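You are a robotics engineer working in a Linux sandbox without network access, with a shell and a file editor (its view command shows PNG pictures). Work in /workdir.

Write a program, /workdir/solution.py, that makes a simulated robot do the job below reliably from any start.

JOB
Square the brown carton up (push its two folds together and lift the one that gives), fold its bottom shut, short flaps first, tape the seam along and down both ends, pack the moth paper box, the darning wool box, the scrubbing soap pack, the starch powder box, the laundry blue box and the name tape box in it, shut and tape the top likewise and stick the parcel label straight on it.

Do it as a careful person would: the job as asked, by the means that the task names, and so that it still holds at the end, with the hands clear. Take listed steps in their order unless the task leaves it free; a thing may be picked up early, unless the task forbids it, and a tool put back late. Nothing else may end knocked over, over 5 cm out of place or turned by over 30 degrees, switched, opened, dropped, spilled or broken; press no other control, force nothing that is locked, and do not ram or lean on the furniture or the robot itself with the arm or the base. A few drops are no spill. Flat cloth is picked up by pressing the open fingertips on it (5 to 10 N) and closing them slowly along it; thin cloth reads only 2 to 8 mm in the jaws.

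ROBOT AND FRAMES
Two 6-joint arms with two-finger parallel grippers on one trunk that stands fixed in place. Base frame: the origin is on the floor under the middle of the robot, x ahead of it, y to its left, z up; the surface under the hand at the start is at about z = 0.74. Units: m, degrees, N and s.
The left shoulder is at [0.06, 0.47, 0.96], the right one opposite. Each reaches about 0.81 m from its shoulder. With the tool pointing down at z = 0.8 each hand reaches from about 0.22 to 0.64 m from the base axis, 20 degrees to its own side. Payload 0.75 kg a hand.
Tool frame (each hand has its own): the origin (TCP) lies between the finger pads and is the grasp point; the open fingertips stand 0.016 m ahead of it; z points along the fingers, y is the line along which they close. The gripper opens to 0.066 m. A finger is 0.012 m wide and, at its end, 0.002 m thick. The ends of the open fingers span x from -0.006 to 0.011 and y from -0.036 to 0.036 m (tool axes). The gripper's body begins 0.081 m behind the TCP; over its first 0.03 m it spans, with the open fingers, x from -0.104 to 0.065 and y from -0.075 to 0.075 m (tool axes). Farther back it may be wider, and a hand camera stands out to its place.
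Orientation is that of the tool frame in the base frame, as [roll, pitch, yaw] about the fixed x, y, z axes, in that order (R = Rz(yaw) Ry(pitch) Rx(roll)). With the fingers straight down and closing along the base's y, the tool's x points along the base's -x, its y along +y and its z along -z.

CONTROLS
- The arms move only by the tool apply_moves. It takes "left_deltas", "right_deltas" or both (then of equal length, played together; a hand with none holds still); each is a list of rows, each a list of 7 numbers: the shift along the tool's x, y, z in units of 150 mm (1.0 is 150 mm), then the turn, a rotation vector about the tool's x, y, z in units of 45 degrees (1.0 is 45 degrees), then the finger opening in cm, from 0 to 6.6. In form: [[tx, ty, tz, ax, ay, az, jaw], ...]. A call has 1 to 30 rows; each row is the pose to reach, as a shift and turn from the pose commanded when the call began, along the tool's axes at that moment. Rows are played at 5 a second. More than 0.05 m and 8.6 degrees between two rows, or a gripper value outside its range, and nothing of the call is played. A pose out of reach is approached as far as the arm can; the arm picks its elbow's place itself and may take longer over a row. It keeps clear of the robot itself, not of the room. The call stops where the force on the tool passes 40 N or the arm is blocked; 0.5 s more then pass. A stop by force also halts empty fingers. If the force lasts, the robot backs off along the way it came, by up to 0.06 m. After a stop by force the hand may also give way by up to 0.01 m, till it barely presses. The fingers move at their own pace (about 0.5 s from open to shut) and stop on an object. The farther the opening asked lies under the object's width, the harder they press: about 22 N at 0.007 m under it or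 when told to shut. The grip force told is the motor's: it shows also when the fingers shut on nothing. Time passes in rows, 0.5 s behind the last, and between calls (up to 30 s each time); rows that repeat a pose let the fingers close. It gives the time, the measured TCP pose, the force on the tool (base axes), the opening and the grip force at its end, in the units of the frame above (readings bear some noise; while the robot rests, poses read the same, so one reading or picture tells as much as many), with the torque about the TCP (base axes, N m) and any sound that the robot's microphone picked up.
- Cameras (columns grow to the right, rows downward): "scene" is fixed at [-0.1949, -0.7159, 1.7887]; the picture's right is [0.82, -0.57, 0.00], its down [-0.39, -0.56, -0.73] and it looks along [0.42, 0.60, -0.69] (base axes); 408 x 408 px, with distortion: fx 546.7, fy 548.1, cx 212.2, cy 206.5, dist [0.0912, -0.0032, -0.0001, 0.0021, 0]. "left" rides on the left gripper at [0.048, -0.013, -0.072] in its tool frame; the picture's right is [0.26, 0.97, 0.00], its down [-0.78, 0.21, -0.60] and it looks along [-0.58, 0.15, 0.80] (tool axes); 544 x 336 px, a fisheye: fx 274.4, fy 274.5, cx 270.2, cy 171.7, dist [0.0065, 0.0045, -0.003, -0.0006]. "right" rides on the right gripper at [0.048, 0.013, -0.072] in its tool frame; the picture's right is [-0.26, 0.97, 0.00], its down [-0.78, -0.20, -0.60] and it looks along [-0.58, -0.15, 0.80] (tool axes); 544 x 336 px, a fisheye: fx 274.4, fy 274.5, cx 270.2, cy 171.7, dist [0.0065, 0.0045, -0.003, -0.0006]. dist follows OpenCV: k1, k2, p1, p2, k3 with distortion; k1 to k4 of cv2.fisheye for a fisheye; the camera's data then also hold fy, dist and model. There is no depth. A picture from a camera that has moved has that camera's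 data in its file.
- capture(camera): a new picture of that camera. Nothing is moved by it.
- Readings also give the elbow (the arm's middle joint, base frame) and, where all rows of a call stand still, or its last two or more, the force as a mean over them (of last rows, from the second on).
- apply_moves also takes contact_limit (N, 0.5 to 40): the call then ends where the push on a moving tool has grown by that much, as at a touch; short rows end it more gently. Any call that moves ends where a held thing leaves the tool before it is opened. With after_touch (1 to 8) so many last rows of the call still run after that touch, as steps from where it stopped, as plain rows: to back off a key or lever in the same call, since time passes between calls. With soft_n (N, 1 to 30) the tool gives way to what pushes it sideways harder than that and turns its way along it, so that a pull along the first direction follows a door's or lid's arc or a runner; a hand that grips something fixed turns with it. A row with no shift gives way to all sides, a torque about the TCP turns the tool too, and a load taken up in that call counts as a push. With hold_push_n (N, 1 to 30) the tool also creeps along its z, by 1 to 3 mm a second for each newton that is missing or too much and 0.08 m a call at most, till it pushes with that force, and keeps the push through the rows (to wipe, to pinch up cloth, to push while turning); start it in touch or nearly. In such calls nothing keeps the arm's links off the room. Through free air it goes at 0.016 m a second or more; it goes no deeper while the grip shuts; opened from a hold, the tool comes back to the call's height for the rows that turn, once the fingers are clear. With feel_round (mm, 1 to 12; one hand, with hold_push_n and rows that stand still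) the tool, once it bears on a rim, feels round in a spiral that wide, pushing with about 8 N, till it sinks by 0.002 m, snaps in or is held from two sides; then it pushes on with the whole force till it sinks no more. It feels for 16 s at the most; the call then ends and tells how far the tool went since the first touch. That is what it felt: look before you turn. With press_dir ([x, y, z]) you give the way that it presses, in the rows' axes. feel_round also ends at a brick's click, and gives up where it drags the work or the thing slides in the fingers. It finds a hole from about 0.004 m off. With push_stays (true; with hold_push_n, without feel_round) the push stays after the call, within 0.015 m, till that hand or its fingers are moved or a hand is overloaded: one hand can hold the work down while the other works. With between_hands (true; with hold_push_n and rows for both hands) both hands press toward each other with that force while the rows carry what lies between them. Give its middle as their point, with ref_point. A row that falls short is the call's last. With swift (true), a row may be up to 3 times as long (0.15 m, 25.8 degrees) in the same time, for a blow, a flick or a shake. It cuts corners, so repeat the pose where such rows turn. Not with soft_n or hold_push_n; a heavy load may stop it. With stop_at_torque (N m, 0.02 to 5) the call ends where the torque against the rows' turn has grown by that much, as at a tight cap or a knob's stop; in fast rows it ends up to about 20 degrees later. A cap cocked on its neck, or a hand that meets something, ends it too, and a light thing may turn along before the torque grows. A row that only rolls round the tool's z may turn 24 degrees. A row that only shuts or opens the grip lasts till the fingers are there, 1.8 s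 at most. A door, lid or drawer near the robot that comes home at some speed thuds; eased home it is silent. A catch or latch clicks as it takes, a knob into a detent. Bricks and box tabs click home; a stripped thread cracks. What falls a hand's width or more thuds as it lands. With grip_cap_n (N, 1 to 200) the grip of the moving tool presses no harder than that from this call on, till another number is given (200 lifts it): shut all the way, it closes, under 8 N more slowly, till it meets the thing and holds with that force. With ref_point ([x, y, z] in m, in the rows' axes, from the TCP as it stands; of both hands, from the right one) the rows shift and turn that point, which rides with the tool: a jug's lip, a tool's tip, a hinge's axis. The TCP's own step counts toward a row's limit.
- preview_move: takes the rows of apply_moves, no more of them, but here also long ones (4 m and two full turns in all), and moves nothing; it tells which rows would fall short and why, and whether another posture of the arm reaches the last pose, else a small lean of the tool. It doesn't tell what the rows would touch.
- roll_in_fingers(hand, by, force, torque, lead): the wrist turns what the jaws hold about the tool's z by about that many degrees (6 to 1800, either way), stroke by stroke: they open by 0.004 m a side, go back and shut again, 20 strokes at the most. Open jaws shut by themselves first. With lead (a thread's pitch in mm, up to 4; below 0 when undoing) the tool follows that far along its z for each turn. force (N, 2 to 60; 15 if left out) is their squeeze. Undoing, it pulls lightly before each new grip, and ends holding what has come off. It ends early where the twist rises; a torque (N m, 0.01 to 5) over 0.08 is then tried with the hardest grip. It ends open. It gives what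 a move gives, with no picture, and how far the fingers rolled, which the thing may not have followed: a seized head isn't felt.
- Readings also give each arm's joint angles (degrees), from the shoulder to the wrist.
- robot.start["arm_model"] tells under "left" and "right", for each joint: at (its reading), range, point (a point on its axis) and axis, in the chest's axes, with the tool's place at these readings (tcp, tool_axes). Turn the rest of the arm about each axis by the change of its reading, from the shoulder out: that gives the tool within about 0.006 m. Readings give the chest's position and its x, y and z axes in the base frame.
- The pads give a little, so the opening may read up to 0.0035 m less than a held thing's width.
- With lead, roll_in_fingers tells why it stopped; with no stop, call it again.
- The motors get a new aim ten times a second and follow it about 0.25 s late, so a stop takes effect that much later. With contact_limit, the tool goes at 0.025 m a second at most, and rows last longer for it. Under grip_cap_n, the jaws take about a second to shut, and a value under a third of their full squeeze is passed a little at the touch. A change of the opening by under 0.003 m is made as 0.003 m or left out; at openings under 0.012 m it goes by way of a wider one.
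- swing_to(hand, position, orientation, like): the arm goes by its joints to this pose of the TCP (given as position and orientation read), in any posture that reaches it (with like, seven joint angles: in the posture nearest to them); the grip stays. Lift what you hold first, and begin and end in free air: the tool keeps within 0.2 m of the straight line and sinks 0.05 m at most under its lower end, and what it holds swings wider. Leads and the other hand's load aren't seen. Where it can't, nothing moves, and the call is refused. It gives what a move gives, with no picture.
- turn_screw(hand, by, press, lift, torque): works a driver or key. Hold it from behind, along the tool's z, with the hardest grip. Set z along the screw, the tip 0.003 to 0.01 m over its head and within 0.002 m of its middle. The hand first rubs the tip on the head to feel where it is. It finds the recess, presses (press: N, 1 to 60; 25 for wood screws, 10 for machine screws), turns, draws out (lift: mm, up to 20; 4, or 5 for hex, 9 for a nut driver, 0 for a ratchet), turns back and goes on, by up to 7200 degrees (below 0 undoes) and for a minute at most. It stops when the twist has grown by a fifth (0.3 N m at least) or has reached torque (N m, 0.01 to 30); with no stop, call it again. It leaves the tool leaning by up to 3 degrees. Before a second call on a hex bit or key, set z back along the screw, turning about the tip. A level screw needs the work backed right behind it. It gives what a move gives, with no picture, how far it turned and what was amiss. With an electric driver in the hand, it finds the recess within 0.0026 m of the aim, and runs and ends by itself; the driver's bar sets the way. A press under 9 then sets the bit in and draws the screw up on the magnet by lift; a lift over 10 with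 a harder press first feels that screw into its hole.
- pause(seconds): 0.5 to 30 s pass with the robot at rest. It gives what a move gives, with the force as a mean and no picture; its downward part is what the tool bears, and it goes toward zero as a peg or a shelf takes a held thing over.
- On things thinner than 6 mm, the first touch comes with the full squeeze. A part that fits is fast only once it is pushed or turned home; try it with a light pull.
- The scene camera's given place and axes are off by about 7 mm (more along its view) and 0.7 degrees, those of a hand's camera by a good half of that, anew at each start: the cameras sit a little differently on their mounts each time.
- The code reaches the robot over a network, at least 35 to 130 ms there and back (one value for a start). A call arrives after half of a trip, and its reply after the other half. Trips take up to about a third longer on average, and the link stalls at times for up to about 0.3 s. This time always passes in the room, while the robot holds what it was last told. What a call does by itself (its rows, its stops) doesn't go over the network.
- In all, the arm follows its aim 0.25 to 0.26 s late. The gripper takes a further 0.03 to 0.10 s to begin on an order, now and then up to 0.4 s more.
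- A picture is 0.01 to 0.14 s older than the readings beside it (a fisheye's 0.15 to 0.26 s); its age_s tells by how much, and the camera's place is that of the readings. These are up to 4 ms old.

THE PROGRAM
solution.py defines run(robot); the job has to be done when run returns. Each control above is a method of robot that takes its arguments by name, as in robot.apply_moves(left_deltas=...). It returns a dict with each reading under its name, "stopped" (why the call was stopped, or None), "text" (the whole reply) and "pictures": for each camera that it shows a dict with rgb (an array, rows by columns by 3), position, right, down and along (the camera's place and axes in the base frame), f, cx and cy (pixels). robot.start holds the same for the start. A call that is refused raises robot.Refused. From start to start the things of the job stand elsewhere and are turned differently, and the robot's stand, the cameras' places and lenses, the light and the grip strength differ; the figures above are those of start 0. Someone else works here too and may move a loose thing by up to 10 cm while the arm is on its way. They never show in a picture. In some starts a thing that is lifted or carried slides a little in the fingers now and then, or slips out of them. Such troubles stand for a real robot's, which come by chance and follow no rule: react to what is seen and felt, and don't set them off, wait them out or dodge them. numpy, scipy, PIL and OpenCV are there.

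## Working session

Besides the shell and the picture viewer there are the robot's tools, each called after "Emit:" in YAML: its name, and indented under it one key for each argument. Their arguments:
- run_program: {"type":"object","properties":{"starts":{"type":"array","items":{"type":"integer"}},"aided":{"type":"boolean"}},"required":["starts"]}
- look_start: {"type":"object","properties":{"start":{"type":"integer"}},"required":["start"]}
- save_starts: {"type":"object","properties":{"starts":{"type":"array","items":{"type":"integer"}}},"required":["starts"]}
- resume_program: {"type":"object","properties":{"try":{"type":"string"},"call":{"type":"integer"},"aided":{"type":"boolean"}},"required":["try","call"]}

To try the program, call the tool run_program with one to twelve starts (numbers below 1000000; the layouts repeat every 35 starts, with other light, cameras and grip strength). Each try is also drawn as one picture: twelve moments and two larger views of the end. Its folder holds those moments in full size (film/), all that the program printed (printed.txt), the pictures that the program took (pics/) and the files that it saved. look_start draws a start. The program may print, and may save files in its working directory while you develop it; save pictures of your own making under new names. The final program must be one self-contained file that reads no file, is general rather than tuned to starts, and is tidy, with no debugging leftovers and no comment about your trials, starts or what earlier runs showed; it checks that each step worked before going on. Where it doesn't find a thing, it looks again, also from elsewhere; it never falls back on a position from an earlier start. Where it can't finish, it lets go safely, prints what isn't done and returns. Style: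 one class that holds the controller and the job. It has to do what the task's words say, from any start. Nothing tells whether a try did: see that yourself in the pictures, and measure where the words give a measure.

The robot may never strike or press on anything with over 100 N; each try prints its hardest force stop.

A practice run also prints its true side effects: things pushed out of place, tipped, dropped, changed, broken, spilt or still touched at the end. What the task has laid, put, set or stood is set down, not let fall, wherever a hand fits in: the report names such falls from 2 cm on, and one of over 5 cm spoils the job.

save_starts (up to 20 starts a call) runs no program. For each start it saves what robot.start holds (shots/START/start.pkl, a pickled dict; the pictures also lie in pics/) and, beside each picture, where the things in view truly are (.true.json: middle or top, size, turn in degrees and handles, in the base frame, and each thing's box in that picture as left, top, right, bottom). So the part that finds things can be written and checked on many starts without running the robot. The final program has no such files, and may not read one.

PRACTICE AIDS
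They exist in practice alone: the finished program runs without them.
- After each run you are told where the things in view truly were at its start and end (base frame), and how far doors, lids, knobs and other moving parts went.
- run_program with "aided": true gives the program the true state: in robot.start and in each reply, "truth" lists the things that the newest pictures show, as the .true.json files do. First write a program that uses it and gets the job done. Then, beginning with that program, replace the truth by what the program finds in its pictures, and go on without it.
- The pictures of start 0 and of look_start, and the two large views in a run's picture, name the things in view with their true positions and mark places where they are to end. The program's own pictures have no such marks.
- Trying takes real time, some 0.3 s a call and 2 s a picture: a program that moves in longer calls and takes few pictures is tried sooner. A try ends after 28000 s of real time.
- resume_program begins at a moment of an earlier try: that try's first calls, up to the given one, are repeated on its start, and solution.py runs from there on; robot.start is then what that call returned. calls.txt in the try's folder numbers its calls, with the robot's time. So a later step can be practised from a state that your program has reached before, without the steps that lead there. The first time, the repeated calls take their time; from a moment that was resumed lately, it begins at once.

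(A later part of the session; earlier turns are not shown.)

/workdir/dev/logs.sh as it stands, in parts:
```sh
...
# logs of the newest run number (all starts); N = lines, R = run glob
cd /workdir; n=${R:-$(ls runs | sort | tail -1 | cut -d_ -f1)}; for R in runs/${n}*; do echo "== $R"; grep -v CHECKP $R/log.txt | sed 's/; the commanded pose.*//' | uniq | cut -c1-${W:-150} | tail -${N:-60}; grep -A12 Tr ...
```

Emit:
run_program:
  starts: [5,22,16,0,1,3,13,28]
  aided: true

```text
start 5: the program ran to its end; ended at 2463 s after 1108 calls; force stops 0; side effects: post gun is still touched; picture: runs/099_start5/film.png
truly, at the start (base frame, m): brown carton middle [0.403, 0.074, 0.742], turned -79.0 degrees; moth paper box middle [0.477, 0.498, 0.752], turned 127.0 degrees; brown carton inside top [0.359, 0.066, 0.828], turned -79.0 degrees; darning wool box middle [0.687, 0.393, 0.755], turned 31.0 degrees; scrubbing soap pack middle [0.443, 0.347, 0.757], turned 75.0 degrees; starch powder box middle [0.604, 0.106, 0.759], turned -163.0 degrees; laundry blue box middle [0.366, 0.48, 0.755], turned -98.0 degrees; name tape box middle [0.585, 0.244, 0.753], turned 147.0 degrees; parcel label middle [0.446, -0.499, 0.815], turned -71.0 degrees; brown carton front bottom flap middle [0.311, 0.057, 0.742], turned to 0.0 degrees (shut 90.0, open 0.0); brown carton left bottom flap middle [0.308, 0.092, 0.749], turned to 0.0 degrees (shut 90.0, open 0.0); brown carton back bottom flap middle [0.342, -0.11, 0.752], turned to 0.0 degrees (shut 90.0, open 0.0); brown carton left wall middle [0.396, 0.109, 0.749], turned to 2.0 degrees (shut 90.0, open 0.0); brown carton back wall middle [0.434, -0.093, 0.752], turned to 178.0 degrees (shut 90.0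, open 0.0); brown carton left top flap middle [0.485, 0.125, 0.749], turned to 0.0 degrees (shut 90.0, open 0.0); brown carton front top flap middle [0.495, 0.092, 0.742], turned to 0.0 degrees (shut 90.0, open 0.0)
truly, at the end (base frame, m): parcel label middle [0.446, -0.499, 0.815], turned -71.0 degrees; red tape gun middle [0.412, -0.278, 1.129], turned 97.0 degrees; brown carton left top flap middle [0.372, 0.102, 0.839], turned to 90.0 degrees (shut 90.0, open 0.0); brown carton front top flap middle [0.421, 0.027, 0.843], turned to 90.2 degrees (shut 90.0, open 0.0); brown carton back top flap middle [0.333, 0.019, 0.843], turned to 90.3 degrees (shut 90.0, open 0.0); brown carton left wall middle [0.369, 0.145, 0.792], turned to 89.4 degrees (shut 90.0, open 0.0); brown carton right top flap middle [0.382, -0.055, 0.839], turned to 90.0 degrees (shut 90.0, open 0.0); brown carton back wall middle [0.29, 0.017, 0.792], turned to 90.6 degrees (shut 90.0, open 0.0); brown carton right wall middle [0.385, -0.099, 0.792], turned to 89.4 degrees (shut 90.0, open 0.0)
truly, parts that move: brown carton front bottom flap turns from 90 (shut) to 0 (open) degrees: 0 at the start, -54.8 to 90.3 on the way, 90 at the end; brown carton left bottom flap turns from 90 (shut) to 0 (open) degrees: 0 at the start, -0.3 to 149.8 on the way, 89.7 at the end; brown carton back bottom flap turns from 90 (shut) to 0 (open) degrees: 0 at the start, -55 to 90.3 on the way, 90 at the end; brown carton left wall turns from 90 (shut) to 0 (open) degrees: 2 at the start, 2 to 135 on the way, 89.4 at the end; brown carton back wall turns from 90 (shut) to 0 (open) degrees: 178 at the start, 45 to 178 on the way, 90.6 at the end; brown carton left top flap turns from 90 (shut) to 0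 (open) degrees: 0 at the start, 0 to 105.5 on the way, 90 at the end; brown carton front top flap turns from 90 (shut) to 0 (open) degrees: 0 at the start, -49.9 to 90.3 on the way, 90.2 at the end; brown carton back top flap turns from 90 (shut) to 0 (open) degrees: 0 at the start, -52.5 to 90.3 on the way, 90.3 at the end

start 22: the program ran to its end; ended at 2462 s after 1112 calls; force stops 0; side effects: none; picture: runs/099_start22/film.png
truly, at the start (base frame, m): brown carton middle [0.393, 0.11, 0.742], turned -84.0 degrees; moth paper box middle [0.629, 0.399, 0.752], turned -114.0 degrees; brown carton inside top [0.349, 0.106, 0.828], turned -84.0 degrees; darning wool box middle [0.343, 0.349, 0.755], turned 153.0 degrees; scrubbing soap pack middle [0.455, 0.317, 0.757], turned 58.0 degrees; starch powder box middle [0.459, 0.475, 0.759], turned -84.0 degrees; laundry blue box middle [0.596, 0.5, 0.755], turned -176.0 degrees; name tape box middle [0.641, 0.158, 0.753], turned -128.0 degrees; parcel label middle [0.501, -0.456, 0.815], turned -89.0 degrees; brown carton back bottom flap middle [0.318, -0.068, 0.752], turned to 0.0 degrees (shut 90.0, open 0.0); brown carton front bottom flap middle [0.3, 0.101, 0.742], turned to 0.0 degrees (shut 90.0, open 0.0); brown carton left bottom flap middle [0.3, 0.136, 0.749], turned to 0.0 degrees (shut 90.0, open 0.0); brown carton back wall middle [0.411, -0.059, 0.752], turned to 178.0 degrees (shut 90.0, open 0.0); brown carton left wall middle [0.39, 0.145, 0.749], turned to 2.0 degrees (shut 90.0, open 0.0); brown carton back top flap middle [0.504, -0.049, 0.752], turned to 0.0 degrees (shut 90.0, open 0.0); brown carton front top flap middle [0.487, 0.12, 0.742], turned to 0.0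 degrees (shut 90.0, open 0.0)
truly, at the end (base frame, m): brown carton middle [0.29, 0.006, 0.792], turned 93.0 degrees; moth paper box middle [0.335, 0.058, 0.759], turned 91.0 degrees; brown carton inside top [0.377, 0.011, 0.748], turned 93.0 degrees; darning wool box middle [0.341, -0.043, 0.762], turned -88.0 degrees; scrubbing soap pack middle [0.427, -0.034, 0.764], turned 94.0 degrees; starch powder box middle [0.338, -0.045, 0.796], turned 92.0 degrees; laundry blue box middle [0.429, -0.039, 0.796], turned 93.0 degrees; name tape box middle [0.417, 0.061, 0.76], turned 92.0 degrees; parcel label middle [0.501, -0.456, 0.815], turned -89.0 degrees; brown carton left top flap middle [0.381, -0.071, 0.859], turned to 63.0 degrees (shut 90.0, open 0.0); brown carton right top flap middle [0.373, 0.091, 0.843], turned to 84.5 degrees (shut 90.0, open 0.0); brown carton right wall middle [0.37, 0.134, 0.792], turned to 89.3 degrees (shut 90.0, open 0.0); brown carton left wall middle [0.384, -0.11, 0.792], turned to 89.3 degrees (shut 90.0, open 0.0); brown carton back top flap middle [0.461, 0.018, 0.886], turned to 3.3 degrees (shut 90.0, open 0.0); brown carton right bottom flap middle [0.373, 0.091, 0.745], turned to 89.7 degrees (shut 90.0, open 0.0); brown carton left bottom flap middle [0.381, -0.067, 0.745], turned to 89.7 degrees (shut 90.0, open 0.0)
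truly, parts that move: brown carton back bottom flap turns from 90 (shut) to 0 (open) degrees: 0 at the start, -53.4 to 90.4 on the way, 90 at the end; brown carton front bottom flap turns from 90 (shut) to 0 (open) degrees: 0 at the start, -57.8 to 90.4 on the way, 90 at the end; brown carton left bottom flap turns from 90 (shut) to 0 (open) degrees: 0 at the start, 0 to 150.5 on the way, 89.7 at the end; brown carton back wall turns from 90 (shut) to 0 (open) degrees: 178 at the start, 45 to 178 on the way, 90.7 at the end; brown carton left wall turns from 90 (shut) to 0 (open) degrees: 2 at the start, 2 to 135 on the way, 89.3 at the end; brown carton back top flap turns from 90 (shut) to 0 (open) degrees: 0 at the start, -52.5 to 24.4 on the way, 3.3 at the end; brown carton front top flap turns from 90 (shut) to 0 (open) degrees: 0 at the start, -52.1 to 1 on the way, -23.7 at the end; brown carton left top flap turns from 90 (shut) to 0 (open) degrees: 0 at the start, 0 to 105.5 on the way, 63 at the end

start 16: the program ran to its end; ended at 2228 s after 1107 calls; force stops 0; side effects: none; picture: runs/099_start16/film.png
truly, at the start (base frame, m): brown carton middle [0.371, 0.072, 0.742], turned -75.0 degrees; moth paper box middle [0.528, 0.353, 0.752], turned -139.0 degrees; brown carton inside top [0.328, 0.06, 0.828], turned -75.0 degrees; darning wool box middle [0.358, 0.374, 0.755], turned 56.0 degrees; scrubbing soap pack middle [0.502, 0.463, 0.757], turned -179.0 degrees; starch powder box middle [0.644, 0.333, 0.759], turned 98.0 degrees; laundry blue box middle [0.343, 0.527, 0.755], turned -25.0 degrees; name tape box middle [0.505, 0.26, 0.753], turned 174.0 degrees; parcel label middle [0.373, -0.483, 0.815], turned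 -115.0 degrees; brown carton front bottom flap middle [0.281, 0.047, 0.742], turned to 0.0 degrees (shut 90.0, open 0.0); brown carton left bottom flap middle [0.275, 0.082, 0.749], turned to 0.0 degrees (shut 90.0, open 0.0); brown carton back bottom flap middle [0.325, -0.117, 0.752], turned to 0.0 degrees (shut 90.0, open 0.0); brown carton left wall middle [0.362, 0.105, 0.749], turned to 2.0 degrees (shut 90.0, open 0.0); brown carton back wall middle [0.416, -0.092, 0.752], turned to 178.0 degrees (shut 90.0, open 0.0); brown carton front top flap middle [0.462, 0.096, 0.742], turned to 0.0 degrees (shut 90.0, open 0.0); brown carton left top flap middle [0.449, 0.129, 0.749], turned to 0.0 degrees (shut 90.0, open 0.0)
truly, at the end (base frame, m): moth paper box middle [0.528, 0.353, 0.752], turned -139.0 degrees; brown carton inside top [0.385, 0.027, 0.921], turned 95.0 degrees; darning wool box middle [0.358, 0.374, 0.755], turned 56.0 degrees; scrubbing soap pack middle [0.463, 0.479, 0.757], turned -119.0 degrees; starch powder box middle [0.644, 0.333, 0.759], turned 98.0 degrees; laundry blue box middle [0.343, 0.527, 0.755], turned -25.0 degrees; name tape box middle [0.505, 0.26, 0.753], turned 174.0 degrees; parcel label middle [0.373, -0.483, 0.815], turned -115.0 degrees; brown carton right bottom flap middle [0.379, 0.105, 0.921], turned to 93.1 degrees (shut 90.0, open 0.0); brown carton right wall middle [0.375, 0.147, 0.876], turned to 90.6 degrees (shut 90.0, open 0.0); brown carton front bottom flap middle [0.428, 0.03, 0.927], turned to 90.2 degrees (shut 90.0, open 0.0); brown carton back bottom flap middle [0.341, 0.022, 0.927], turned to 90.5 degrees (shut 90.0, open 0.0); red tape gun middle [0.578, -0.307, 0.769], turned 15.0 degrees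; brown carton back wall middle [0.298, 0.018, 0.876], turned to 89.4 degrees (shut 90.0, open 0.0); brown carton left bottom flap middle [0.39, -0.053, 0.92], turned to 94.3 degrees (shut 90.0, open 0.0); brown carton right top flap middle [0.375, 0.147, 0.787], turned to 0.3 degrees (shut 90.0, open 0.0)
truly, parts that move: brown carton front bottom flap turns from 90 (shut) to 0 (open) degrees: 0 at the start, -37 to 90.5 on the way, 90.2 at the end; brown carton left bottom flap turns from 90 (shut) to 0 (open) degrees: 0 at the start, -1.7 to 150.6 on the way, 94.3 at the end; brown carton back bottom flap turns from 90 (shut) to 0 (open) degrees: 0 at the start, -68.5 to 90.5 on the way, 90.5 at the end; brown carton left wall turns from 90 (shut) to 0 (open) degrees: 2 at the start, 2 to 135 on the way, 90.6 at the end; brown carton back wall turns from 90 (shut) to 0 (open) degrees: 178 at the start, 45 to 178 on the way, 89.4 at the end; brown carton front top flap turns from 90 (shut) to 0 (open) degrees: 0 at the start, -1.4 to 0.8 on the way, -1.4 at the end; brown carton left top flap turns from 90 (shut) to 0 (open) degrees: 0 at the start, -0.1 to 0.1 on the way, 0.1 at the end; brown carton back top flap turns from 90 (shut) to 0 (open) degrees: 0 at the start, -1.1 to 1.5 on the way, 1.4 at the end

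start 0: the program ran to its end; ended at 2281 s after 1102 calls; force stops 0; side effects: none; picture: runs/099_start0/film.png
truly, at the start (base frame, m): moth paper box middle [0.563, 0.373, 0.752], turned 109.0 degrees; brown carton inside top [0.305, 0.263, 0.828], turned -58.0 degrees; darning wool box middle [0.456, 0.606, 0.755], turned -22.0 degrees; scrubbing soap pack middle [0.493, 0.503, 0.757], turned -178.0 degrees; starch powder box middle [0.67, 0.411, 0.759], turned 6.0 degrees; laundry blue box middle [0.284, 0.538, 0.755], turned 99.0 degrees; name tape box middle [0.627, 0.518, 0.753], turned -101.0 degrees; parcel label middle [0.344, -0.344, 0.815], turned -122.0 degrees; brown carton back bottom flap middle [0.353, 0.093, 0.752], turned to 0.0 degrees (shut 90.0, open 0.0); brown carton back wall middle [0.432, 0.142, 0.752], turned to 178.0 degrees (shut 90.0, open 0.0); brown carton front bottom flap middle [0.263, 0.237, 0.742], turned to 0.0 degrees (shut 90.0, open 0.0); brown carton left bottom flap middle [0.248, 0.269, 0.749], turned to 0.0 degrees (shut 90.0, open 0.0); brown carton left wall middle [0.324, 0.316, 0.749], turned to 2.0 degrees (shut 90.0, open 0.0); brown carton left top flap middle [0.4, 0.364, 0.749], turned to 0.0 degrees (shut 90.0, open 0.0); brown carton back top flap middle [0.512, 0.192, 0.752], turned to 0.0 degrees (shut 90.0, open 0.0); brown carton front top flap middle [0.422, 0.336, 0.742], turned to 0.0 degrees (shut 90.0, open 0.0)
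truly, at the end (base frame, m): brown carton middle [0.28, 0.05, 0.876], turned -84.0 degrees; moth paper box middle [0.563, 0.373, 0.752], turned 109.0 degrees; darning wool box middle [0.456, 0.606, 0.755], turned -22.0 degrees; scrubbing soap pack middle [0.318, 0.658, 0.757], turned -174.0 degrees; starch powder box middle [0.67, 0.411, 0.759], turned 6.0 degrees; laundry blue box middle [0.284, 0.538, 0.755], turned 99.0 degrees; parcel label middle [0.343, -0.344, 0.815], turned -122.0 degrees; brown carton left bottom flap middle [0.358, 0.138, 0.923], turned to 90.4 degrees (shut 90.0, open 0.0); brown carton back bottom flap middle [0.419, 0.065, 0.953], turned to 53.3 degrees (shut 90.0, open 0.0); brown carton front bottom flap middle [0.315, 0.054, 0.953], turned to 53.4 degrees (shut 90.0, open 0.0); brown carton back wall middle [0.453, 0.069, 0.876], turned to 90.2 degrees (shut 90.0, open 0.0); brown carton right bottom flap middle [0.375, -0.019, 0.923], turned to 90.0 degrees (shut 90.0, open 0.0); brown carton right wall middle [0.38, -0.062, 0.876], turned to 89.8 degrees (shut 90.0, open 0.0); brown carton back top flap middle [0.454, 0.069, 0.783], turned to -0.8 degrees (shut 90.0, open 0.0); brown carton front top flap middle [0.281, 0.05, 0.783], turned to 0.9 degrees (shut 90.0, open 0.0); label feeder middle [0.365, -0.358, 0.777], turned -122.0 degrees
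truly, parts that move: brown carton back bottom flap turns from 90 (shut) to 0 (open) degrees: 0 at the start, -53.4 to 90.3 on the way, 53.3 at the end; brown carton back wall turns from 90 (shut) to 0 (open) degrees: 178 at the start, 45 to 178 on the way, 90.2 at the end; brown carton front bottom flap turns from 90 (shut) to 0 (open) degrees: 0 at the start, -55.8 to 90.3 on the way, 53.4 at the end; brown carton left bottom flap turns from 90 (shut) to 0 (open) degrees: 0 at the start, -0.1 to 149.3 on the way, 90.4 at the end; brown carton left wall turns from 90 (shut) to 0 (open) degrees: 2 at the start, 2 to 135 on the way, 89.8 at the end; brown carton left top flap turns from 90 (shut) to 0 (open) degrees: 0 at the start, -0.2 to 0.3 on the way, -0.2 at the end; brown carton back top flap turns from 90 (shut) to 0 (open) degrees: 0 at the start, -0.8 to 0.9 on the way, -0.8 at the end; brown carton front top flap turns from 90 (shut) to 0 (open) degrees: 0 at the start, -0.1 to 0.9 on the way, 0.9 at the end

start 1: the program ran to its end; ended at 2356 s after 1107 calls; force stops 0; side effects: none; picture: runs/099_start1/film.png
truly, at the start (base frame, m): moth paper box middle [0.516, 0.488, 0.752], turned 122.0 degrees; brown carton inside top [0.405, 0.085, 0.828], turned -90.0 degrees; darning wool box middle [0.688, 0.298, 0.755], turned -20.0 degrees; scrubbing soap pack middle [0.355, 0.29, 0.757], turned 4.0 degrees; starch powder box middle [0.531, 0.26, 0.759], turned -9.0 degrees; laundry blue box middle [0.32, 0.435, 0.755], turned -121.0 degrees; name tape box middle [0.617, 0.175, 0.753], turned 85.0 degrees; parcel label middle [0.51, -0.455, 0.815], turned -90.0 degrees; brown carton back bottom flap middle [0.356, -0.085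, 0.752], turned to 0.0 degrees (shut 90.0, open 0.0); brown carton left bottom flap middle [0.36, 0.12, 0.749], turned to 0.0 degrees (shut 90.0, open 0.0); brown carton front bottom flap middle [0.356, 0.085, 0.742], turned to 0.0 degrees (shut 90.0, open 0.0); brown carton back wall middle [0.45, -0.085, 0.752], turned to 178.0 degrees (shut 90.0, open 0.0); brown carton left wall middle [0.45, 0.12, 0.749], turned to 2.0 degrees (shut 90.0, open 0.0); brown carton left top flap middle [0.54, 0.12, 0.749], turned to 0.0 degrees (shut 90.0, open 0.0); brown carton back top flap middle [0.544, -0.085, 0.752], turned to 0.0 degrees (shut 90.0, open 0.0); brown carton front top flap middle [0.544, 0.085, 0.742], turned to 0.0 degrees (shut 90.0, open 0.0)
truly, at the end (base frame, m): brown carton middle [0.29, 0.028, 0.876], turned -85.0 degrees; moth paper box middle [0.516, 0.488, 0.752], turned 122.0 degrees; darning wool box middle [0.688, 0.298, 0.755], turned -20.0 degrees; scrubbing soap pack middle [0.452, 0.389, 0.757], turned -42.0 degrees; starch powder box middle [0.397, 0.571, 0.759], turned 47.0 degrees; laundry blue box middle [0.32, 0.435, 0.755], turned -121.0 degrees; name tape box middle [0.617, 0.175, 0.753], turned 85.0 degrees; parcel label middle [0.509, -0.458, 0.815], turned -88.0 degrees; brown carton left bottom flap middle [0.369, 0.114, 0.922], turned to 91.9 degrees (shut 90.0, open 0.0); brown carton back bottom flap middle [0.428, 0.041, 0.953], turned to 53.4 degrees (shut 90.0, open 0.0); brown carton front bottom flap middle [0.324, 0.031, 0.953], turned to 53.5 degrees (shut 90.0, open 0.0); red tape gun middle [0.516, -0.3, 0.769], turned 14.0 degrees; brown carton back wall middle [0.463, 0.044, 0.876], turned to 89.9 degrees (shut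 90.0, open 0.0); brown carton right bottom flap middle [0.383, -0.042, 0.922], turned to 91.6 degrees (shut 90.0, open 0.0); label feeder middle [0.535, -0.457, 0.777], turned -88.0 degrees; brown carton back top flap middle [0.463, 0.044, 0.783], turned to -1.2 degrees (shut 90.0, open 0.0)
truly, parts that move: brown carton back bottom flap turns from 90 (shut) to 0 (open) degrees: 0 at the start, -49.1 to 90.4 on the way, 53.4 at the end; brown carton left bottom flap turns from 90 (shut) to 0 (open) degrees: 0 at the start, 0 to 151.3 on the way, 91.9 at the end; brown carton front bottom flap turns from 90 (shut) to 0 (open) degrees: 0 at the start, -52.1 to 90.4 on the way, 53.5 at the end; brown carton back wall turns from 90 (shut) to 0 (open) degrees: 178 at the start, 45 to 178 on the way, 89.9 at the end; brown carton left wall turns from 90 (shut) to 0 (open) degrees: 2 at the start, 2 to 135 on the way, 90.1 at the end; brown carton left top flap turns from 90 (shut) to 0 (open) degrees: 0 at the start, -0.4 to 0 on the way, -0.4 at the end; brown carton back top flap turns from 90 (shut) to 0 (open) degrees: 0 at the start, -2.3 to 0.8 on the way, -1.2 at the end; brown carton front top flap turns from 90 (shut) to 0 (open) degrees: 0 at the start, -0.4 to 1.4 on the way, 0.3 at the end

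start 3: the program ran to its end; ended at 2369 s after 1103 calls; force stops 0; side effects: post gun is still touched; picture: runs/099_start3/film.png
truly, at the start (base frame, m): brown carton middle [0.45, 0.185, 0.742], turned -90.0 degrees; moth paper box middle [0.644, 0.291, 0.752], turned -3.0 degrees; brown carton inside top [0.405, 0.185, 0.828], turned -90.0 degrees; darning wool box middle [0.599, 0.429, 0.755], turned -102.0 degrees; scrubbing soap pack middle [0.332, 0.366, 0.757], turned 24.0 degrees; starch powder box middle [0.631, 0.549, 0.759], turned 148.0 degrees; laundry blue box middle [0.518, 0.495, 0.755], turned -89.0 degrees; name tape box middle [0.454, 0.41, 0.753], turned 177.0 degrees; parcel label middle [0.51, -0.355, 0.815], turned -90.0 degrees; brown carton back bottom flap middle [0.356, 0.015, 0.752], turned to 0.0 degrees (shut 90.0, open 0.0); brown carton right bottom flap middle [0.36, -0.02, 0.745], turned to -0.0 degrees (shut 90.0, open 0.0); brown carton back wall middle [0.45, 0.015, 0.752], turned to 178.0 degrees (shut 90.0, open 0.0); brown carton right wall middle [0.45, -0.02, 0.745], turned to 2.0 degrees (shut 90.0, open 0.0); brown carton front bottom flap middle [0.356, 0.185, 0.742], turned to 0.0 degrees (shut 90.0, open 0.0); brown carton left bottom flap middle [0.36, 0.22, 0.749], turned to 0.0 degrees (shut 90.0, open 0.0); brown carton left wall middle [0.45, 0.22, 0.749], turned to 2.0 degrees (shut 90.0, open 0.0)
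truly, at the end (base frame, m): brown carton middle [0.28, 0.019, 0.792], turned 101.0 degrees; scrubbing soap pack middle [0.422, -0.008, 0.764], turned 103.0 degrees; laundry blue box middle [0.423, -0.009, 0.796], turned -75.0 degrees; parcel label middle [0.51, -0.355, 0.815], turned -90.0 degrees; red tape gun middle [0.435, -0.257, 1.13], turned 101.0 degrees; brown carton right top flap middle [0.35, 0.113, 0.839], turned to 90.0 degrees (shut 90.0, open 0.0); brown carton front top flap middle [0.322, 0.028, 0.843], turned to 90.3 degrees (shut 90.0, open 0.0); brown carton back top flap middle [0.408, 0.045, 0.843], turned to 90.3 degrees (shut 90.0, open 0.0); brown carton right wall middle [0.341, 0.156, 0.792], turned to 89.8 degrees (shut 90.0, open 0.0); brown carton left top flap middle [0.38, -0.041, 0.839], turned to 90.0 degrees (shut 90.0, open 0.0); brown carton back bottom flap middle [0.408, 0.045, 0.742], turned to 90.0 degrees (shut 90.0, open 0.0); brown carton left wall middle [0.389, -0.083, 0.792], turned to 89.8 degrees (shut 90.0, open 0.0); label feeder middle [0.536, -0.355, 0.777], turned -90.0 degrees
truly, parts that move: brown carton back bottom flap turns from 90 (shut) to 0 (open) degrees: 0 at the start, -57.9 to 90.3 on the way, 90 at the end; brown carton right bottom flap turns from 90 (shut) to 0 (open) degrees: -0 at the start, -0 to 150.5 on the way, 89.7 at the end; brown carton back wall turns from 90 (shut) to 0 (open) degrees: 178 at the start, 45 to 178 on the way, 90.2 at the end; brown carton right wall turns from 90 (shut) to 0 (open) degrees: 2 at the start, 2 to 135 on the way, 89.8 at the end; brown carton front bottom flap turns from 90 (shut) to 0 (open) degrees: 0 at the start, -51.2 to 90.4 on the way, 90 at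 the end; brown carton left bottom flap turns from 90 (shut) to 0 (open) degrees: 0 at the start, 0 to 147.8 on the way, 89.7 at the end; brown carton left wall turns from 90 (shut) to 0 (open) degrees: 2 at the start, 2 to 135 on the way, 89.8 at the end; brown carton back top flap turns from 90 (shut) to 0 (open) degrees: 0 at the start, -57 to 90.3 on the way, 90.3 at the end

start 13: the program ran to its end; ended at 1048 s after 404 calls; force stops 0; side effects: none; picture: runs/099_start13/film.png
truly, at the start (base frame, m): brown carton middle [0.359, 0.002, 0.742], turned -80.0 degrees; moth paper box middle [0.653, 0.253, 0.752], turned -110.0 degrees; brown carton inside top [0.315, -0.005, 0.828], turned -80.0 degrees; darning wool box middle [0.446, 0.373, 0.755], turned 7.0 degrees; scrubbing soap pack middle [0.431, 0.219, 0.757], turned 6.0 degrees; starch powder box middle [0.583, 0.437, 0.759], turned 46.0 degrees; laundry blue box middle [0.4, 0.462, 0.755], turned -20.0 degrees; name tape box middle [0.551, 0.226, 0.753], turned 30.0 degrees; parcel label middle [0.363, -0.554, 0.815], turned -58.0 degrees; brown carton left bottom flap middle [0.264, 0.022, 0.749], turned to 0.0 degrees (shut 90.0, open 0.0); brown carton front bottom flap middle [0.266, -0.014, 0.742], turned to 0.0 degrees (shut 90.0, open 0.0); brown carton left wall middle [0.353, 0.037, 0.749], turned to 2.0 degrees (shut 90.0, open 0.0); brown carton back bottom flap middle [0.296, -0.181, 0.752], turned to 0.0 degrees (shut 90.0, open 0.0); brown carton back wall middle [0.388, -0.165, 0.752], turned to 178.0 degrees (shut 90.0, open 0.0); brown carton left top flap middle [0.441, 0.052, 0.749], turned to 0.0 degrees (shut 90.0, open 0.0); brown carton front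 top flap middle [0.451, 0.019, 0.742], turned to 0.0 degrees (shut 90.0, open 0.0)
truly, at the end (base frame, m): brown carton middle [0.45, 0.007, 0.742], turned -87.0 degrees; moth paper box middle [0.309, 0.334, 0.752], turned -61.0 degrees; darning wool box middle [0.446, 0.373, 0.755], turned 7.0 degrees; scrubbing soap pack middle [0.489, 0.548, 0.757], turned -22.0 degrees; starch powder box middle [0.583, 0.437, 0.759], turned 46.0 degrees; laundry blue box middle [0.4, 0.462, 0.755], turned -20.0 degrees; name tape box middle [0.54, 0.221, 0.753], turned 30.0 degrees; parcel label middle [0.363, -0.554, 0.815], turned -58.0 degrees; label feeder middle [0.385, -0.54, 0.777], turned -58.0 degrees; red tape gun middle [0.573, -0.469, 0.769], turned -76.0 degrees; brown carton left bottom flap middle [0.354, 0.127, 0.829], turned to 0.0 degrees (shut 90.0, open 0.0); brown carton left wall middle [0.444, 0.132, 0.829], turned to 92.0 degrees (shut 90.0, open 0.0); brown carton right bottom flap middle [0.366, -0.115, 0.828], turned to 1.3 degrees (shut 90.0, open 0.0)
truly, parts that move: brown carton left bottom flap turns from 90 (shut) to 0 (open) degrees: 0 at the start, 0 to 0 on the way, 0 at the end; brown carton front bottom flap turns from 90 (shut) to 0 (open) degrees: 0 at the start, 0 to 0 on the way, 0 at the end; brown carton left wall turns from 90 (shut) to 0 (open) degrees: 2 at the start, 2 to 135 on the way, 92 at the end; brown carton back bottom flap turns from 90 (shut) to 0 (open) degrees: 0 at the start, 0 to 0 on the way, 0 at the end; brown carton back wall turns from 90 (shut) to 0 (open) degrees: 178 at the start, 45 to 178 on the way, 88 at the end; brown carton left top flap turns from 90 (shut) to 0 (open) degrees: 0 at the start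, -0.1 to 0 on the way, -0.1 at the end; brown carton front top flap turns from 90 (shut) to 0 (open) degrees: 0 at the start, 0 to 0.1 on the way, 0.1 at the end; brown carton back top flap turns from 90 (shut) to 0 (open) degrees: 0 at the start, 0 to 0 on the way, 0 at the end

start 28: the program ran to its end; ended at 2019 s after 1020 calls; force stops 0; side effects: none; picture: runs/099_start28/film.png
truly, at the start (base frame, m): brown carton middle [0.401, 0.133, 0.742], turned -67.0 degrees; moth paper box middle [0.641, 0.381, 0.752], turned 172.0 degrees; brown carton inside top [0.36, 0.116, 0.828], turned -67.0 degrees; darning wool box middle [0.501, 0.48, 0.755], turned -170.0 degrees; scrubbing soap pack middle [0.336, 0.318, 0.757], turned 5.0 degrees; starch powder box middle [0.62, 0.5, 0.759], turned 177.0 degrees; laundry blue box middle [0.35, 0.448, 0.755], turned 161.0 degrees; name tape box middle [0.576, 0.249, 0.753], turned -172.0 degrees; parcel label middle [0.555, -0.495, 0.815], turned -84.0 degrees; brown carton front bottom flap middle [0.315, 0.096, 0.742], turned to 0.0 degrees (shut 90.0, open 0.0); brown carton left bottom flap middle [0.305, 0.13, 0.749], turned to 0.0 degrees (shut 90.0, open 0.0); brown carton back bottom flap middle [0.382, -0.06, 0.752], turned to 0.0 degrees (shut 90.0, open 0.0); brown carton right bottom flap middle [0.4, -0.091, 0.745], turned to -0.0 degrees (shut 90.0, open 0.0); brown carton left wall middle [0.388, 0.165, 0.749], turned to 2.0 degrees (shut 90.0, open 0.0); brown carton back wall middle [0.468, -0.023, 0.752], turned to 178.0 degrees (shut 90.0, open 0.0); brown carton left top flap middle [0.47, 0.201, 0.749], turned to 0.0 degrees (shut 90.0, open 0.0)
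truly, at the end (base frame, m): brown carton middle [0.282, 0.014, 0.792], turned 92.0 degrees; moth paper box middle [0.322, 0.071, 0.759], turned 93.0 degrees; darning wool box middle [0.326, -0.032, 0.762], turned 91.0 degrees; scrubbing soap pack middle [0.412, -0.026, 0.764], turned -85.0 degrees; starch powder box middle [0.324, -0.031, 0.796], turned 91.0 degrees; laundry blue box middle [0.415, -0.028, 0.796], turned 93.0 degrees; name tape box middle [0.504, 0.365, 0.753], turned 166.0 degrees; parcel label middle [0.555, -0.495, 0.815], turned -84.0 degrees; brown carton right top flap middle [0.365, 0.142, 0.882], turned to 0.1 degrees (shut 90.0, open 0.0); label feeder middle [0.581, -0.492, 0.777], turned -84.0 degrees; brown carton left top flap middle [0.373, -0.101, 0.882], turned to 0.9 degrees (shut 90.0, open 0.0); red tape gun middle [0.512, -0.293, 0.769], turned 15.0 degrees; brown carton right wall middle [0.365, 0.142, 0.792], turned to 87.8 degrees (shut 90.0, open 0.0)
truly, parts that move: brown carton front bottom flap turns from 90 (shut) to 0 (open) degrees: 0 at the start, -49 to 90.4 on the way, 90.2 at the end; brown carton left bottom flap turns from 90 (shut) to 0 (open) degrees: 0 at the start, 0 to 152.4 on the way, 90 at the end; brown carton back bottom flap turns from 90 (shut) to 0 (open) degrees: 0 at the start, -57.3 to 90.3 on the way, 90.2 at the end; brown carton right bottom flap turns from 90 (shut) to 0 (open) degrees: -0 at the start, -0 to 149.8 on the way, 90 at the end; brown carton left wall turns from 90 (shut) to 0 (open) degrees: 2 at the start, 2 to 135 on the way, 87.8 at the end; brown carton back wall turns from 90 (shut) to 0 (open) degrees: 178 at the start, 45 to 178 on the way, 92.2 at the end; brown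 carton left top flap turns from 90 (shut) to 0 (open) degrees: 0 at the start, -0.2 to 0.9 on the way, 0.9 at the end; brown carton front top flap turns from 90 (shut) to 0 (open) degrees: 0 at the start, -48.9 to 2.3 on the way, -23.8 at the end
```

```bash
cd /workdir; for s in 5 22 16 0 1 3 13 28; do echo "== $s"; grep -E "^(---|Mishap|Stopped|CRASH|While|The label)|taped|seat|tape_end" runs/099_start$s/log.txt | sed 's/ t=.*//; s/^--- //; s/ call / /; s/  */ /g; s/Mishap: /M:/' | cut -c1-70 | tr '\n' '|' | cut -c1-1500; echo; done
```

```text
== 5
survey 0|make_room 46|square 84|turn_to 133|fold_flaps 155|tape 211| taped 217 right False| tape_end 217| seat 232 [-1.910 0.000 0.003]| taped 264 right False| tape_end 264| seat 279 [0.658 0.000 -0.001]| taped 307 right True| taped 311 left False| taped 335 right False| tape_end 335| seat 348 [-1.910 0.000 0.004]| taped 394 right False| tape_end 394| seat 408 [-1.994 0.000 0.004]| taped 440 right False| tape_end 440| seat 455 [-2.784 0.000 0.005]| taped 485 right True| taped 487 left True|make_room 487|turn_to 487|pack 526|M:the starch powder box is out of reach.|let_go 717|M:the starch powder box is out of reach.|let_go 735|fold_flaps 865|tape 939| taped 945 right False| tape_end 945| seat 959 [-2.916 0.000 0.004]| taped 990 right False| tape_end 990| seat 1005 [-0.945 0.000 0.002]| taped 1035 right True| taped 1039 left False| taped 1079 right False| tape_end 1079| seat 1094 [-2.119 0.001 0.004]|CRASH --- {step.__name__} {s.n}| self.attempt(self.tape_end)| File "solution.py", line 2172, in tape_end| print(' tape_end',s.n); s.save(f"c{s.n}"); Packer.tape_end(s)| File "solution.py", line 1825, in tape_end|

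== 22
survey 0|make_room 89|square 157|turn_to 206|fold_flaps 227|tape 268| taped 274 right False| tape_end 274| seat 289 [-1.939 0.000 0.001]| taped 320 right False| tape_end 320| seat 334 [-1.730 0.000 0.001]| taped 363 right True| taped 367 left False| taped 391 right False| tape_end 391| seat 405 [-2.276 0.000 0.001]| taped 448 right False| tape_end 448| seat 463 [-2.718 0.002 0.002]| taped 494 right False| tape_end 494| seat 509 [-2.321 0.003 0.002]| taped 537 right True| taped 539 left True|make_room 539|turn_to 539|pack 578|M:the starch powder box has moved.|let_go 747|M:the starch powder box is out of reach.|let_go 786|M:the carton is not as it should be.|let_go 898|M:the name tape box was not found.|let_go 933|fold_flaps 966|CRASH )):|

== 16
survey 0|make_room 47|square 85|turn_to 134|fold_flaps 157|tape 217| taped 223 right False| tape_end 223| seat 239 [-3.618 0.000 0.004]|M:the tape does not take.|let_go 270| taped 300 right False| tape_end 300| seat 315 [-2.017 0.000 0.002]|M:the tape does not take.|let_go 347| taped 361 right False| tape_end 361| seat 376 [-2.676 0.000 0.002]| taped 441 right True| taped 445 left False| taped 469 right False| tape_end 469| seat 483 [-2.483 0.000 0.001]|M:the tape does not take.|let_go 514| taped 532 right False| tape_end 532| seat 546 [-1.954 0.000 0.002]|M:the tape does not take.|let_go 579| taped 612 right False| tape_end 612| seat 627 [-0.724 0.000 -0.000]|M:the tape does not take.|let_go 660| taped 678 right False| tape_end 678| seat 693 [-2.584 0.000 0.002]|M:the tape does not take.|let_go 726| taped 759 right False| tape_end 759| seat 773 [-3.199 0.000 0.003]|M:the tape does not take.|let_go 805| taped 823 right False| tape_end 823| seat 838 [-1.523 0.000 0.001]|M:the tape does not take.|let_go 872| taped 905 right False|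 tape_end 905| seat 919 [-2.384 0.000 0.002]|M:the tape does not take.|let_go 951| taped 969 right False| tape_end 969| seat 983 [-1.138 0.000 -0.000]|M:the tape does not take.|let_go 1016|M:the tape is not all there.|let_go 1024| taped 1050 right False| tape_end 1050| seat 1065 [-1.202 0.000 0.001]|M:the tape does not take.|let_go 1099|CRASH r>|

== 0
survey 0|make_room 85|square 121|M:the carton does not stay square.|let_go 365|turn_to 534|fold_flaps 556|tape 611| taped 617 right False| tape_end 617| seat 630 [-1.911 0.002 0.001]|M:the tape does not take.|let_go 660| taped 693 right False| tape_end 693| seat 706 [-1.914 0.001 0.002]|M:the tape does not take.|let_go 738| taped 757 right False| tape_end 757| seat 772 [-1.151 0.000 0.001]|M:the tape does not take.|let_go 803| taped 837 right False| tape_end 837| seat 850 [-1.840 0.000 0.002]|M:the tape does not take.|let_go 883| taped 902 right False| tape_end 902| seat 914 [-1.540 0.000 0.002]|M:the tape does not take.|let_go 946| taped 980 right False| tape_end 980| seat 993 [-2.518 0.000 0.003]|M:the tape does not take.|let_go 1026| taped 1045 right False| tape_end 1045| seat 1060 [0.247 0.000 -0.001]|M:the tape does not take.|let_go 1091|CRASH y(self.attempt(step, *arguments) for _ in range(tries - 1)):|

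== 1
survey 0|M:the flat carton was not found.|let_go 120|make_room 170|square 225|turn_to 273|fold_flaps 295|tape 337| taped 343 right False| tape_end 343| seat 357 [-2.266 0.000 0.003]|M:the tape does not take.|let_go 388| taped 403 right False| tape_end 403| seat 418 [-2.167 0.000 0.001]|M:the tape does not take.|let_go 449| taped 478 right False| tape_end 478| seat 492 [-1.952 0.000 0.001]|M:the tape does not take.|let_go 522| taped 537 right False| tape_end 537| seat 552 [-1.474 0.000 0.001]|M:the tape does not take.|let_go 584| taped 614 right False| tape_end 614| seat 629 [-1.565 0.000 0.001]|M:the tape gun slipped out.|let_go 649|M:the handle of the tape gun was not gripped.|let_go 661| taped 717 right False| tape_end 717| seat 732 [-1.287 0.000 0.000]|M:the tape does not take.|let_go 766| taped 781 right False| tape_end 781| seat 795 [-0.797 0.000 -0.001]|M:the tape does not take.|let_go 826| taped 856 right False| tape_end 856| seat 871 [-1.308 0.000 0.001]|M:the tape does not take.|let_go 900| taped 915 right False| tape_end 915|M:the tape gun slipped out.|let_go 928| taped 977 right False| tape_end 977| seat 992 [-1.065 0.000 0.000]|M:the tape does not take.|let_go 1025| taped 1054 right False| tape_end 1054| seat 1069 [2.671 0.000 -0.010]|M:the tape does not take.|let_go 1099|CRASH r>|

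== 3
survey 0|M:the flat carton was not found.|let_go 121|make_room 169|square 222|turn_to 272|fold_flaps 294|tape 340| taped 346 right False| tape_end 346| seat 361 [1.754 0.007 0.005]| taped 389 right True| taped 393 left False| taped 417 right False| tape_end 417| seat 431 [-0.508 0.005 0.005]| taped 459 right True| taped 461 left True|make_room 461|turn_to 461|pack 501|M:the starch powder box is out of reach.|let_go 702|M:the starch powder box is out of reach.|let_go 714|M:the starch powder box is out of reach.|let_go 726|M:the starch powder box is out of reach.|let_go 738|M:the starch powder box is out of reach.|let_go 750|M:the starch powder box is out of reach.|let_go 762|M:the starch powder box is not in the carton.|let_go 774|M:the starch powder box is out of reach.|let_go 779|M:the starch powder box is out of reach.|let_go 791|M:the starch powder box is out of reach.|let_go 803|M:the starch powder box is out of reach.|let_go 815|M:the starch powder box is out of reach.|let_go 831|M:the starch powder box is out of reach.|let_go 843|M:the starch powder box is out of reach.|let_go 855|M:the starch powder box is not in the carton.|let_go 867|M:the starch powder box is out of reach.|let_go 871|M:the starch powder box has moved.|let_go 894|fold_flaps 1024|tape 1069| taped 1075 right False| tape_end 1075| seat 1089 [-0.931 0.005 0.004]|CRASH --- {step.__name__} {s.n}| self.attempt(self.tape_end)| File "solution.py", line 2172, in tape_end| print(' tape_end',s.n); s.save(f"c{s.n

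== 13
survey 0|M:the flat carton was not found.|let_go 121|make_room 172|M:the name tape box slipped out.|let_go 222|square 251|turn_to 309|M:the carton is not as it should be.|let_go 376|M:the carton is not as it should be.|let_go 389|Stopped: the carton is not as it should be. Not done: turn it bottom u|

== 28
survey 0|make_room 49|M:the scrubbing soap pack has moved.|let_go 91|square 122|turn_to 190|fold_flaps 212|tape 254| taped 260 right False| tape_end 260| seat 275 [-2.564 0.000 -0.001]| taped 303 right True| taped 307 left False| taped 331 right False| tape_end 331| seat 345 [-2.942 0.000 -0.000]| taped 388 right True| taped 390 left True|make_room 390|turn_to 392|pack 432|M:the starch powder box is out of reach.|let_go 632|M:the starch powder box is out of reach.|let_go 659|M:the laundry blue box is out of reach.|let_go 730|M:the laundry blue box is out of reach.|let_go 744|M:the laundry blue box is out of reach.|let_go 758|M:the laundry blue box is out of reach.|let_go 772|M:the laundry blue box is out of reach.|let_go 786|M:the laundry blue box is out of reach.|let_go 800|M:the laundry blue box is not in the carton.|let_go 814|M:the laundry blue box is out of reach.|let_go 818|M:the laundry blue box is out of reach.|let_go 832|M:the laundry blue box is out of reach.|let_go 846|M:the laundry blue box is out of reach.|let_go 860|M:the laundry blue box is out of reach.|let_go 874|M:the laundry blue box is out of reach.|let_go 888|M:the laundry blue box is out of reach.|let_go 902|M:the laundry blue box is not in the carton.|let_go 916|M:the laundry blue box is out of reach.|let_go 920|M:the laundry blue box is out of reach.|let_go 934|M:the laundry blue box is out of reach.|let_go 948|M:the laundry blue box is out of reach.|let_go 962|M:the laundry blue box is out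 of reach.|l
```

```bash
cd /workdir; cat dev/exp.py | cut -c1-260; cat dev/data.py; sed -n '/tape_end 223/,/tape_end 300/p' runs/099_start16/log.txt | cut -c1-170
```

```text
def roller(d,tag):
    d.pic('scene'); g=d.T['red tape gun']; c=d.T['brown carton inside']; s=rz(wrap(c['yaw']+90,180)-90)[:,0]; C=A(g['centre'])-A(c['top']); v=A(g['centre'])-A(g['handles'][0])
    al=np.degrees(np.arctan2(-v[2],v@s))+10.6; x=C@s+.142*cosd(al)-.051*sind(al); z=g['centre'][2]-.142*sind(al)-.051*cosd(al)-TABLE-d.rim()-CARD/2
    a=d.arm['right']; p,R=d.pose('right'); e=p+R@in_fingers(GUN_ROLLER,ZERO)-a.p-a.R@in_fingers(GUN_ROLLER,ZERO)
    print(d.n,tag,'true x %.0f z %.0f n %.0f slope %.0f'%(x*1e3,z*1e3,1e3*(C+1.5*v)@np.cross(UP,s),al),'err s %.0f z %.0f'%(e@s*1e3,e[2]*1e3),'F s %.0f z %.0f'%(A(d.now['right_wrist_force'])@s,d.now['right_wrist_force'][2]),'w %.1f'%(d.width('right')*1e3),d.he
    return (C+1.5*v)@np.cross(UP,s)
def gunrel(d,tag):
    d.pic('scene'); p,R=d.pose('right'); t=[t for t in d.last if t['name']=='red tape gun']
    print(d.n,tag,'t%.1f'%d.now['time'],'w%.1f'%(1000*d.width('right')),t and (f3((A(t[0]['centre'])-p)@R*1000,0),f3((A(t[0]['handles'][0])-p)@R*1000,0)),d.heard); d.heard=[]
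"""dev/data.py run first last: goals, errors and forces per play"""
import pickle,sys,glob
exec(open('/workdir/src/00_head.py').read()+open('/workdir/src/10_arm.py').read())
np.set_printoptions(precision=0,suppress=True,linewidth=200)
f=open(glob.glob('/workdir/runs/'+sys.argv[1]+'*/data.pkl')[0],'rb')
while True:
    try: d=pickle.load(f)
    except EOFError: break
    if int(sys.argv[2])<=d['n']<=int(sys.argv[3]):
        p,R=forward(d['h'],d['q']); pm,Rm=forward(d['h'],d['qm']); i=lambda v:' '.join('%.0f'%x for x in v)
        print(d['n'],d['h'][0],d['rows'],'| goal',i(p*1000),'| err',i((pm-p)*1000),'| F',i(d['F']),'| push',i(d['push']),str(d['st'] or '')[11:50])
  tape_end 223
CHECKPOINT c223 call 223
  see 226 tape gun ok [0.601 -0.357] -74 err [-2 3] 2 
  seat 239 [-3.618 0.000 0.004]
Mishap: the tape does not take.
--- let_go call 270 t=666
  see 281 tape gun ok [0.577 -0.300] 15 err [-1 9] 1 
  carton 285 [0.374 0.042] -82 wall 89 [56 88 52 88] views 2
   T  C[0.297 0.028 0.876] yaw-83.0 tilt90 babo=53 bawa=90 frbo=54 in[0.383 0.038 0.921] y-83 lebo=92 lewa=90 ribo=93 riwa=90
  carton 300 [0.380 0.018] -87 wall 92 [55 88 53 88] views 2
   T  C[0.301 0.008 0.876] yaw-88.0 tilt90 babo=53 bawa=88 frbo=54 in[0.388 0.010 0.921] y-88 lebo=92 lewa=92 ribo=93 riwa=92
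  taped 300 right False
  tape_end 300
```

```bash
cd /workdir; python3 dev/data.py 099_start16 238 270; echo; python3 dev/data.py 099_start28 274 292;  sed -n '/tape_end 260/,/tape_end 331/p' runs/099_start28/log.txt | cut -c1-170 | head -20
```

```text
238 l 18 | goal 313 -61 1238 | err -2 -1 5 | F -2 2 -1 | push 0 0 0 
240 l 15 | goal 375 108 1023 | err 1 3 -1 | F 4 -3 -0 | push 0 0 0 
241 l 2 | goal 375 108 1023 | err 2 -1 -0 | F -2 3 -2 | push 0 0 0 
242 l 2 | goal 375 108 1023 | err 0 -2 0 | F 4 -2 -0 | push 0 0 0 
243 l 19 | goal 375 108 938 | err 1 -4 4 | F 2 -2 23 | push 0 0 -22 
244 r 4 | goal 434 -209 1063 | err -2 1 -2 | F 1 0 -2 | push 0 0 0 
245 r 2 | goal 434 -209 1063 | err -1 1 -2 | F -2 -2 -5 | push 0 0 0 
246 r 2 | goal 434 -209 1063 | err 1 0 0 | F -1 0 -6 | push 0 0 0 
247 r 6 | goal 430 -180 1063 | err -0 2 0 | F -2 -5 -5 | push -1 6 0 
248 r 10 | goal 430 -180 1109 | err -3 4 -1 | F 1 -3 -6 | push -1 6 0 
249 r 2 | goal 434 -209 1109 | err 1 1 1 | F 2 1 -3 | push 0 0 0 
250 r 2 | goal 448 -208 1063 | err -1 0 -2 | F 0 1 -3 | push 0 0 0 
251 r 2 | goal 448 -208 1063 | err 0 1 0 | F 0 1 -6 | push 0 0 0 
252 r 6 | goal 444 -179 1063 | err -0 3 0 | F -1 -7 -5 | push -1 6 0 
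253 r 10 | goal 444 -179 1109 | err -3 6 1 | F 0 -2 -7 | push -1 6 0 
254 r 2 | goal 448 -208 1109 | err -1 -2 3 | F 3 3 -3 | push 0 0 0 
255 r 2 | goal 420 -211 1063 | err 0 1 2 | F 3 2 -4 | push 0 0 0 
256 r 2 | goal 420 -211 1063 | err -1 0 0 | F 2 2 -3 | push 0 0 0 
257 r 6 | goal 416 -182 1063 | err -2 4 -1 | F -2 -5 -4 | push -1 6 0 
258 r 10 | goal 416 -182 1109 | err -3 6 -2 | F 1 -3 -7 | push -1 6 0 
259 r 2 | goal 420 -211 1109 | err 0 -0 0 | F 2 2 -3 | push 0 0 0 
260 r 3 | goal 461 -206 1063 | err 2 -1 -1 | F -1 -1 -3 | push 0 0 0 
261 r 2 | goal 461 -206 1063 | err 1 -1 -1 | F 4 3 -3 | push 0 0 0 
262 r 2 | goal 461 -206 1063 | err -0 0 -1 | F -2 -2 -4 | push 0 0 0 
263 r 6 | goal 458 -177 1063 | err -3 4 2 | F -1 -7 -5 | push -1 6 0 
264 r 10 | goal 458 -177 1109 | err -5 6 0 | F 1 -2 -6 | push -1 6 0 
265 r 2 | goal 461 -206 1109 | err -0 0 3 | F 3 4 -3 | push 0 0 0 
266 r 3 | goal 406 -213 1063 | err 1 -1 1 | F 2 2 -3 | push 0 0 0 
267 r 2 | goal 406 -213 1063 | err -0 -0 -1 | F 0 -1 -4 | push 0 0 0 
268 r 6 | goal 402 -184 1063 | err -3 4 0 | F -2 -7 -5 | push -1 6 0 
269 r 10 | goal 402 -184 1109 | err -6 7 -1 | F 0 -3 -7 | push -1 6 0 
270 r 2 | goal 406 -213 1109 | err -4 2 -1 | F 2 2 -3 | push 0 0 0 

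274 l 18 | goal 306 -64 1238 | err -2 -1 0 | F -2 4 -4 | push 0 0 0 
276 l 15 | goal 384 105 1023 | err 1 2 2 | F 3 -3 0 | push 0 0 0 
277 l 2 | goal 384 105 1023 | err -0 -1 -2 | F 0 0 2 | push 0 0 0 
278 l 2 | goal 384 105 1023 | err -0 -1 -1 | F 0 0 -2 | push 0 0 0 
279 l 19 | goal 384 105 938 | err 4 -1 4 | F 2 0 25 | push 0 0 -22 
280 r 4 | goal 412 -216 1064 | err -2 2 -0 | F -1 -0 -3 | push 0 0 0 
281 r 2 | goal 412 -216 1064 | err -0 -0 -1 | F 1 1 -3 | push 0 0 0 
282 r 6 | goal 411 -187 1064 | err 0 -0 -2 | F -1 -7 -4 | push -0 6 0 
283 r 10 | goal 411 -187 1110 | err -2 2 -4 | F 0 -5 -6 | push -0 6 0 
285 r 31 | goal 405 -73 1104 | err 4 -1 6 | F -1 -4 1 | push 0 0 -5 
286 r 14 | goal 405 -73 1266 | err 1 1 -2 | F -2 -4 -9 | push 0 0 0 
287 r 7 | goal 415 -277 1276 | err 1 -2 0 | F 2 3 -1 | push 0 0 0 
288 l 8 | goal 384 105 1038 | err 1 1 0 | F 0 -1 -1 | push 0 0 0 
289 r 25 | goal 509 -318 967 | err -3 2 -4 | F -5 -1 -6 | push 0 0 0 
290 r 2 | goal 509 -318 917 | err 0 1 -0 | F 1 1 -2 | push 0 0 0 
291 r 2 | goal 509 -318 917 | err -1 -1 -2 | F -5 -1 -4 | push 0 0 0 
292 r 2 | goal 509 -318 917 | err 1 -1 0 | F 0 -1 -6 | push 0 0 0 
  tape_end 260
CHECKPOINT c260 call 260
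  see 263 tape gun ok [0.394 -0.568] -43 err [-3 -6] -0 
  seat 275 [-2.564 0.000 -0.001]
  >> 283 heard: rip, rip
  >> 284 heard: rip, rip, rip
  >> 286 heard: snap
  see 297 tape gun ok [0.515 -0.298] 15 err [1 -4] -1 
  carton 301 [0.382 0.030] -87 wall 87 [90 88 90 88] views 2
   T  C[0.293 0.032 0.876] yaw-87.0 tilt90 babo=90 bawa=92 frbo=90 in[0.379 0.037 0.921] y-87 lebo=93 lewa=88 ribo=91 riwa=88
  taped 303 right True
  taped 307 left False
  see 323 tape gun ok [0.516 -0.298] 15 err [2 -4] -1 
  carton 327 [0.366 0.030] -85 wall 87 [90 88 90 88] views 2
   T  C[0.450 0.038 0.876] yaw95.0 tilt90 babo=90 bawa=92 frbo=90 in[0.364 0.031 0.921] y95 lebo=93 lewa=88 ribo=91 riwa=88
  taped 331 right False
  tape_end 331
```

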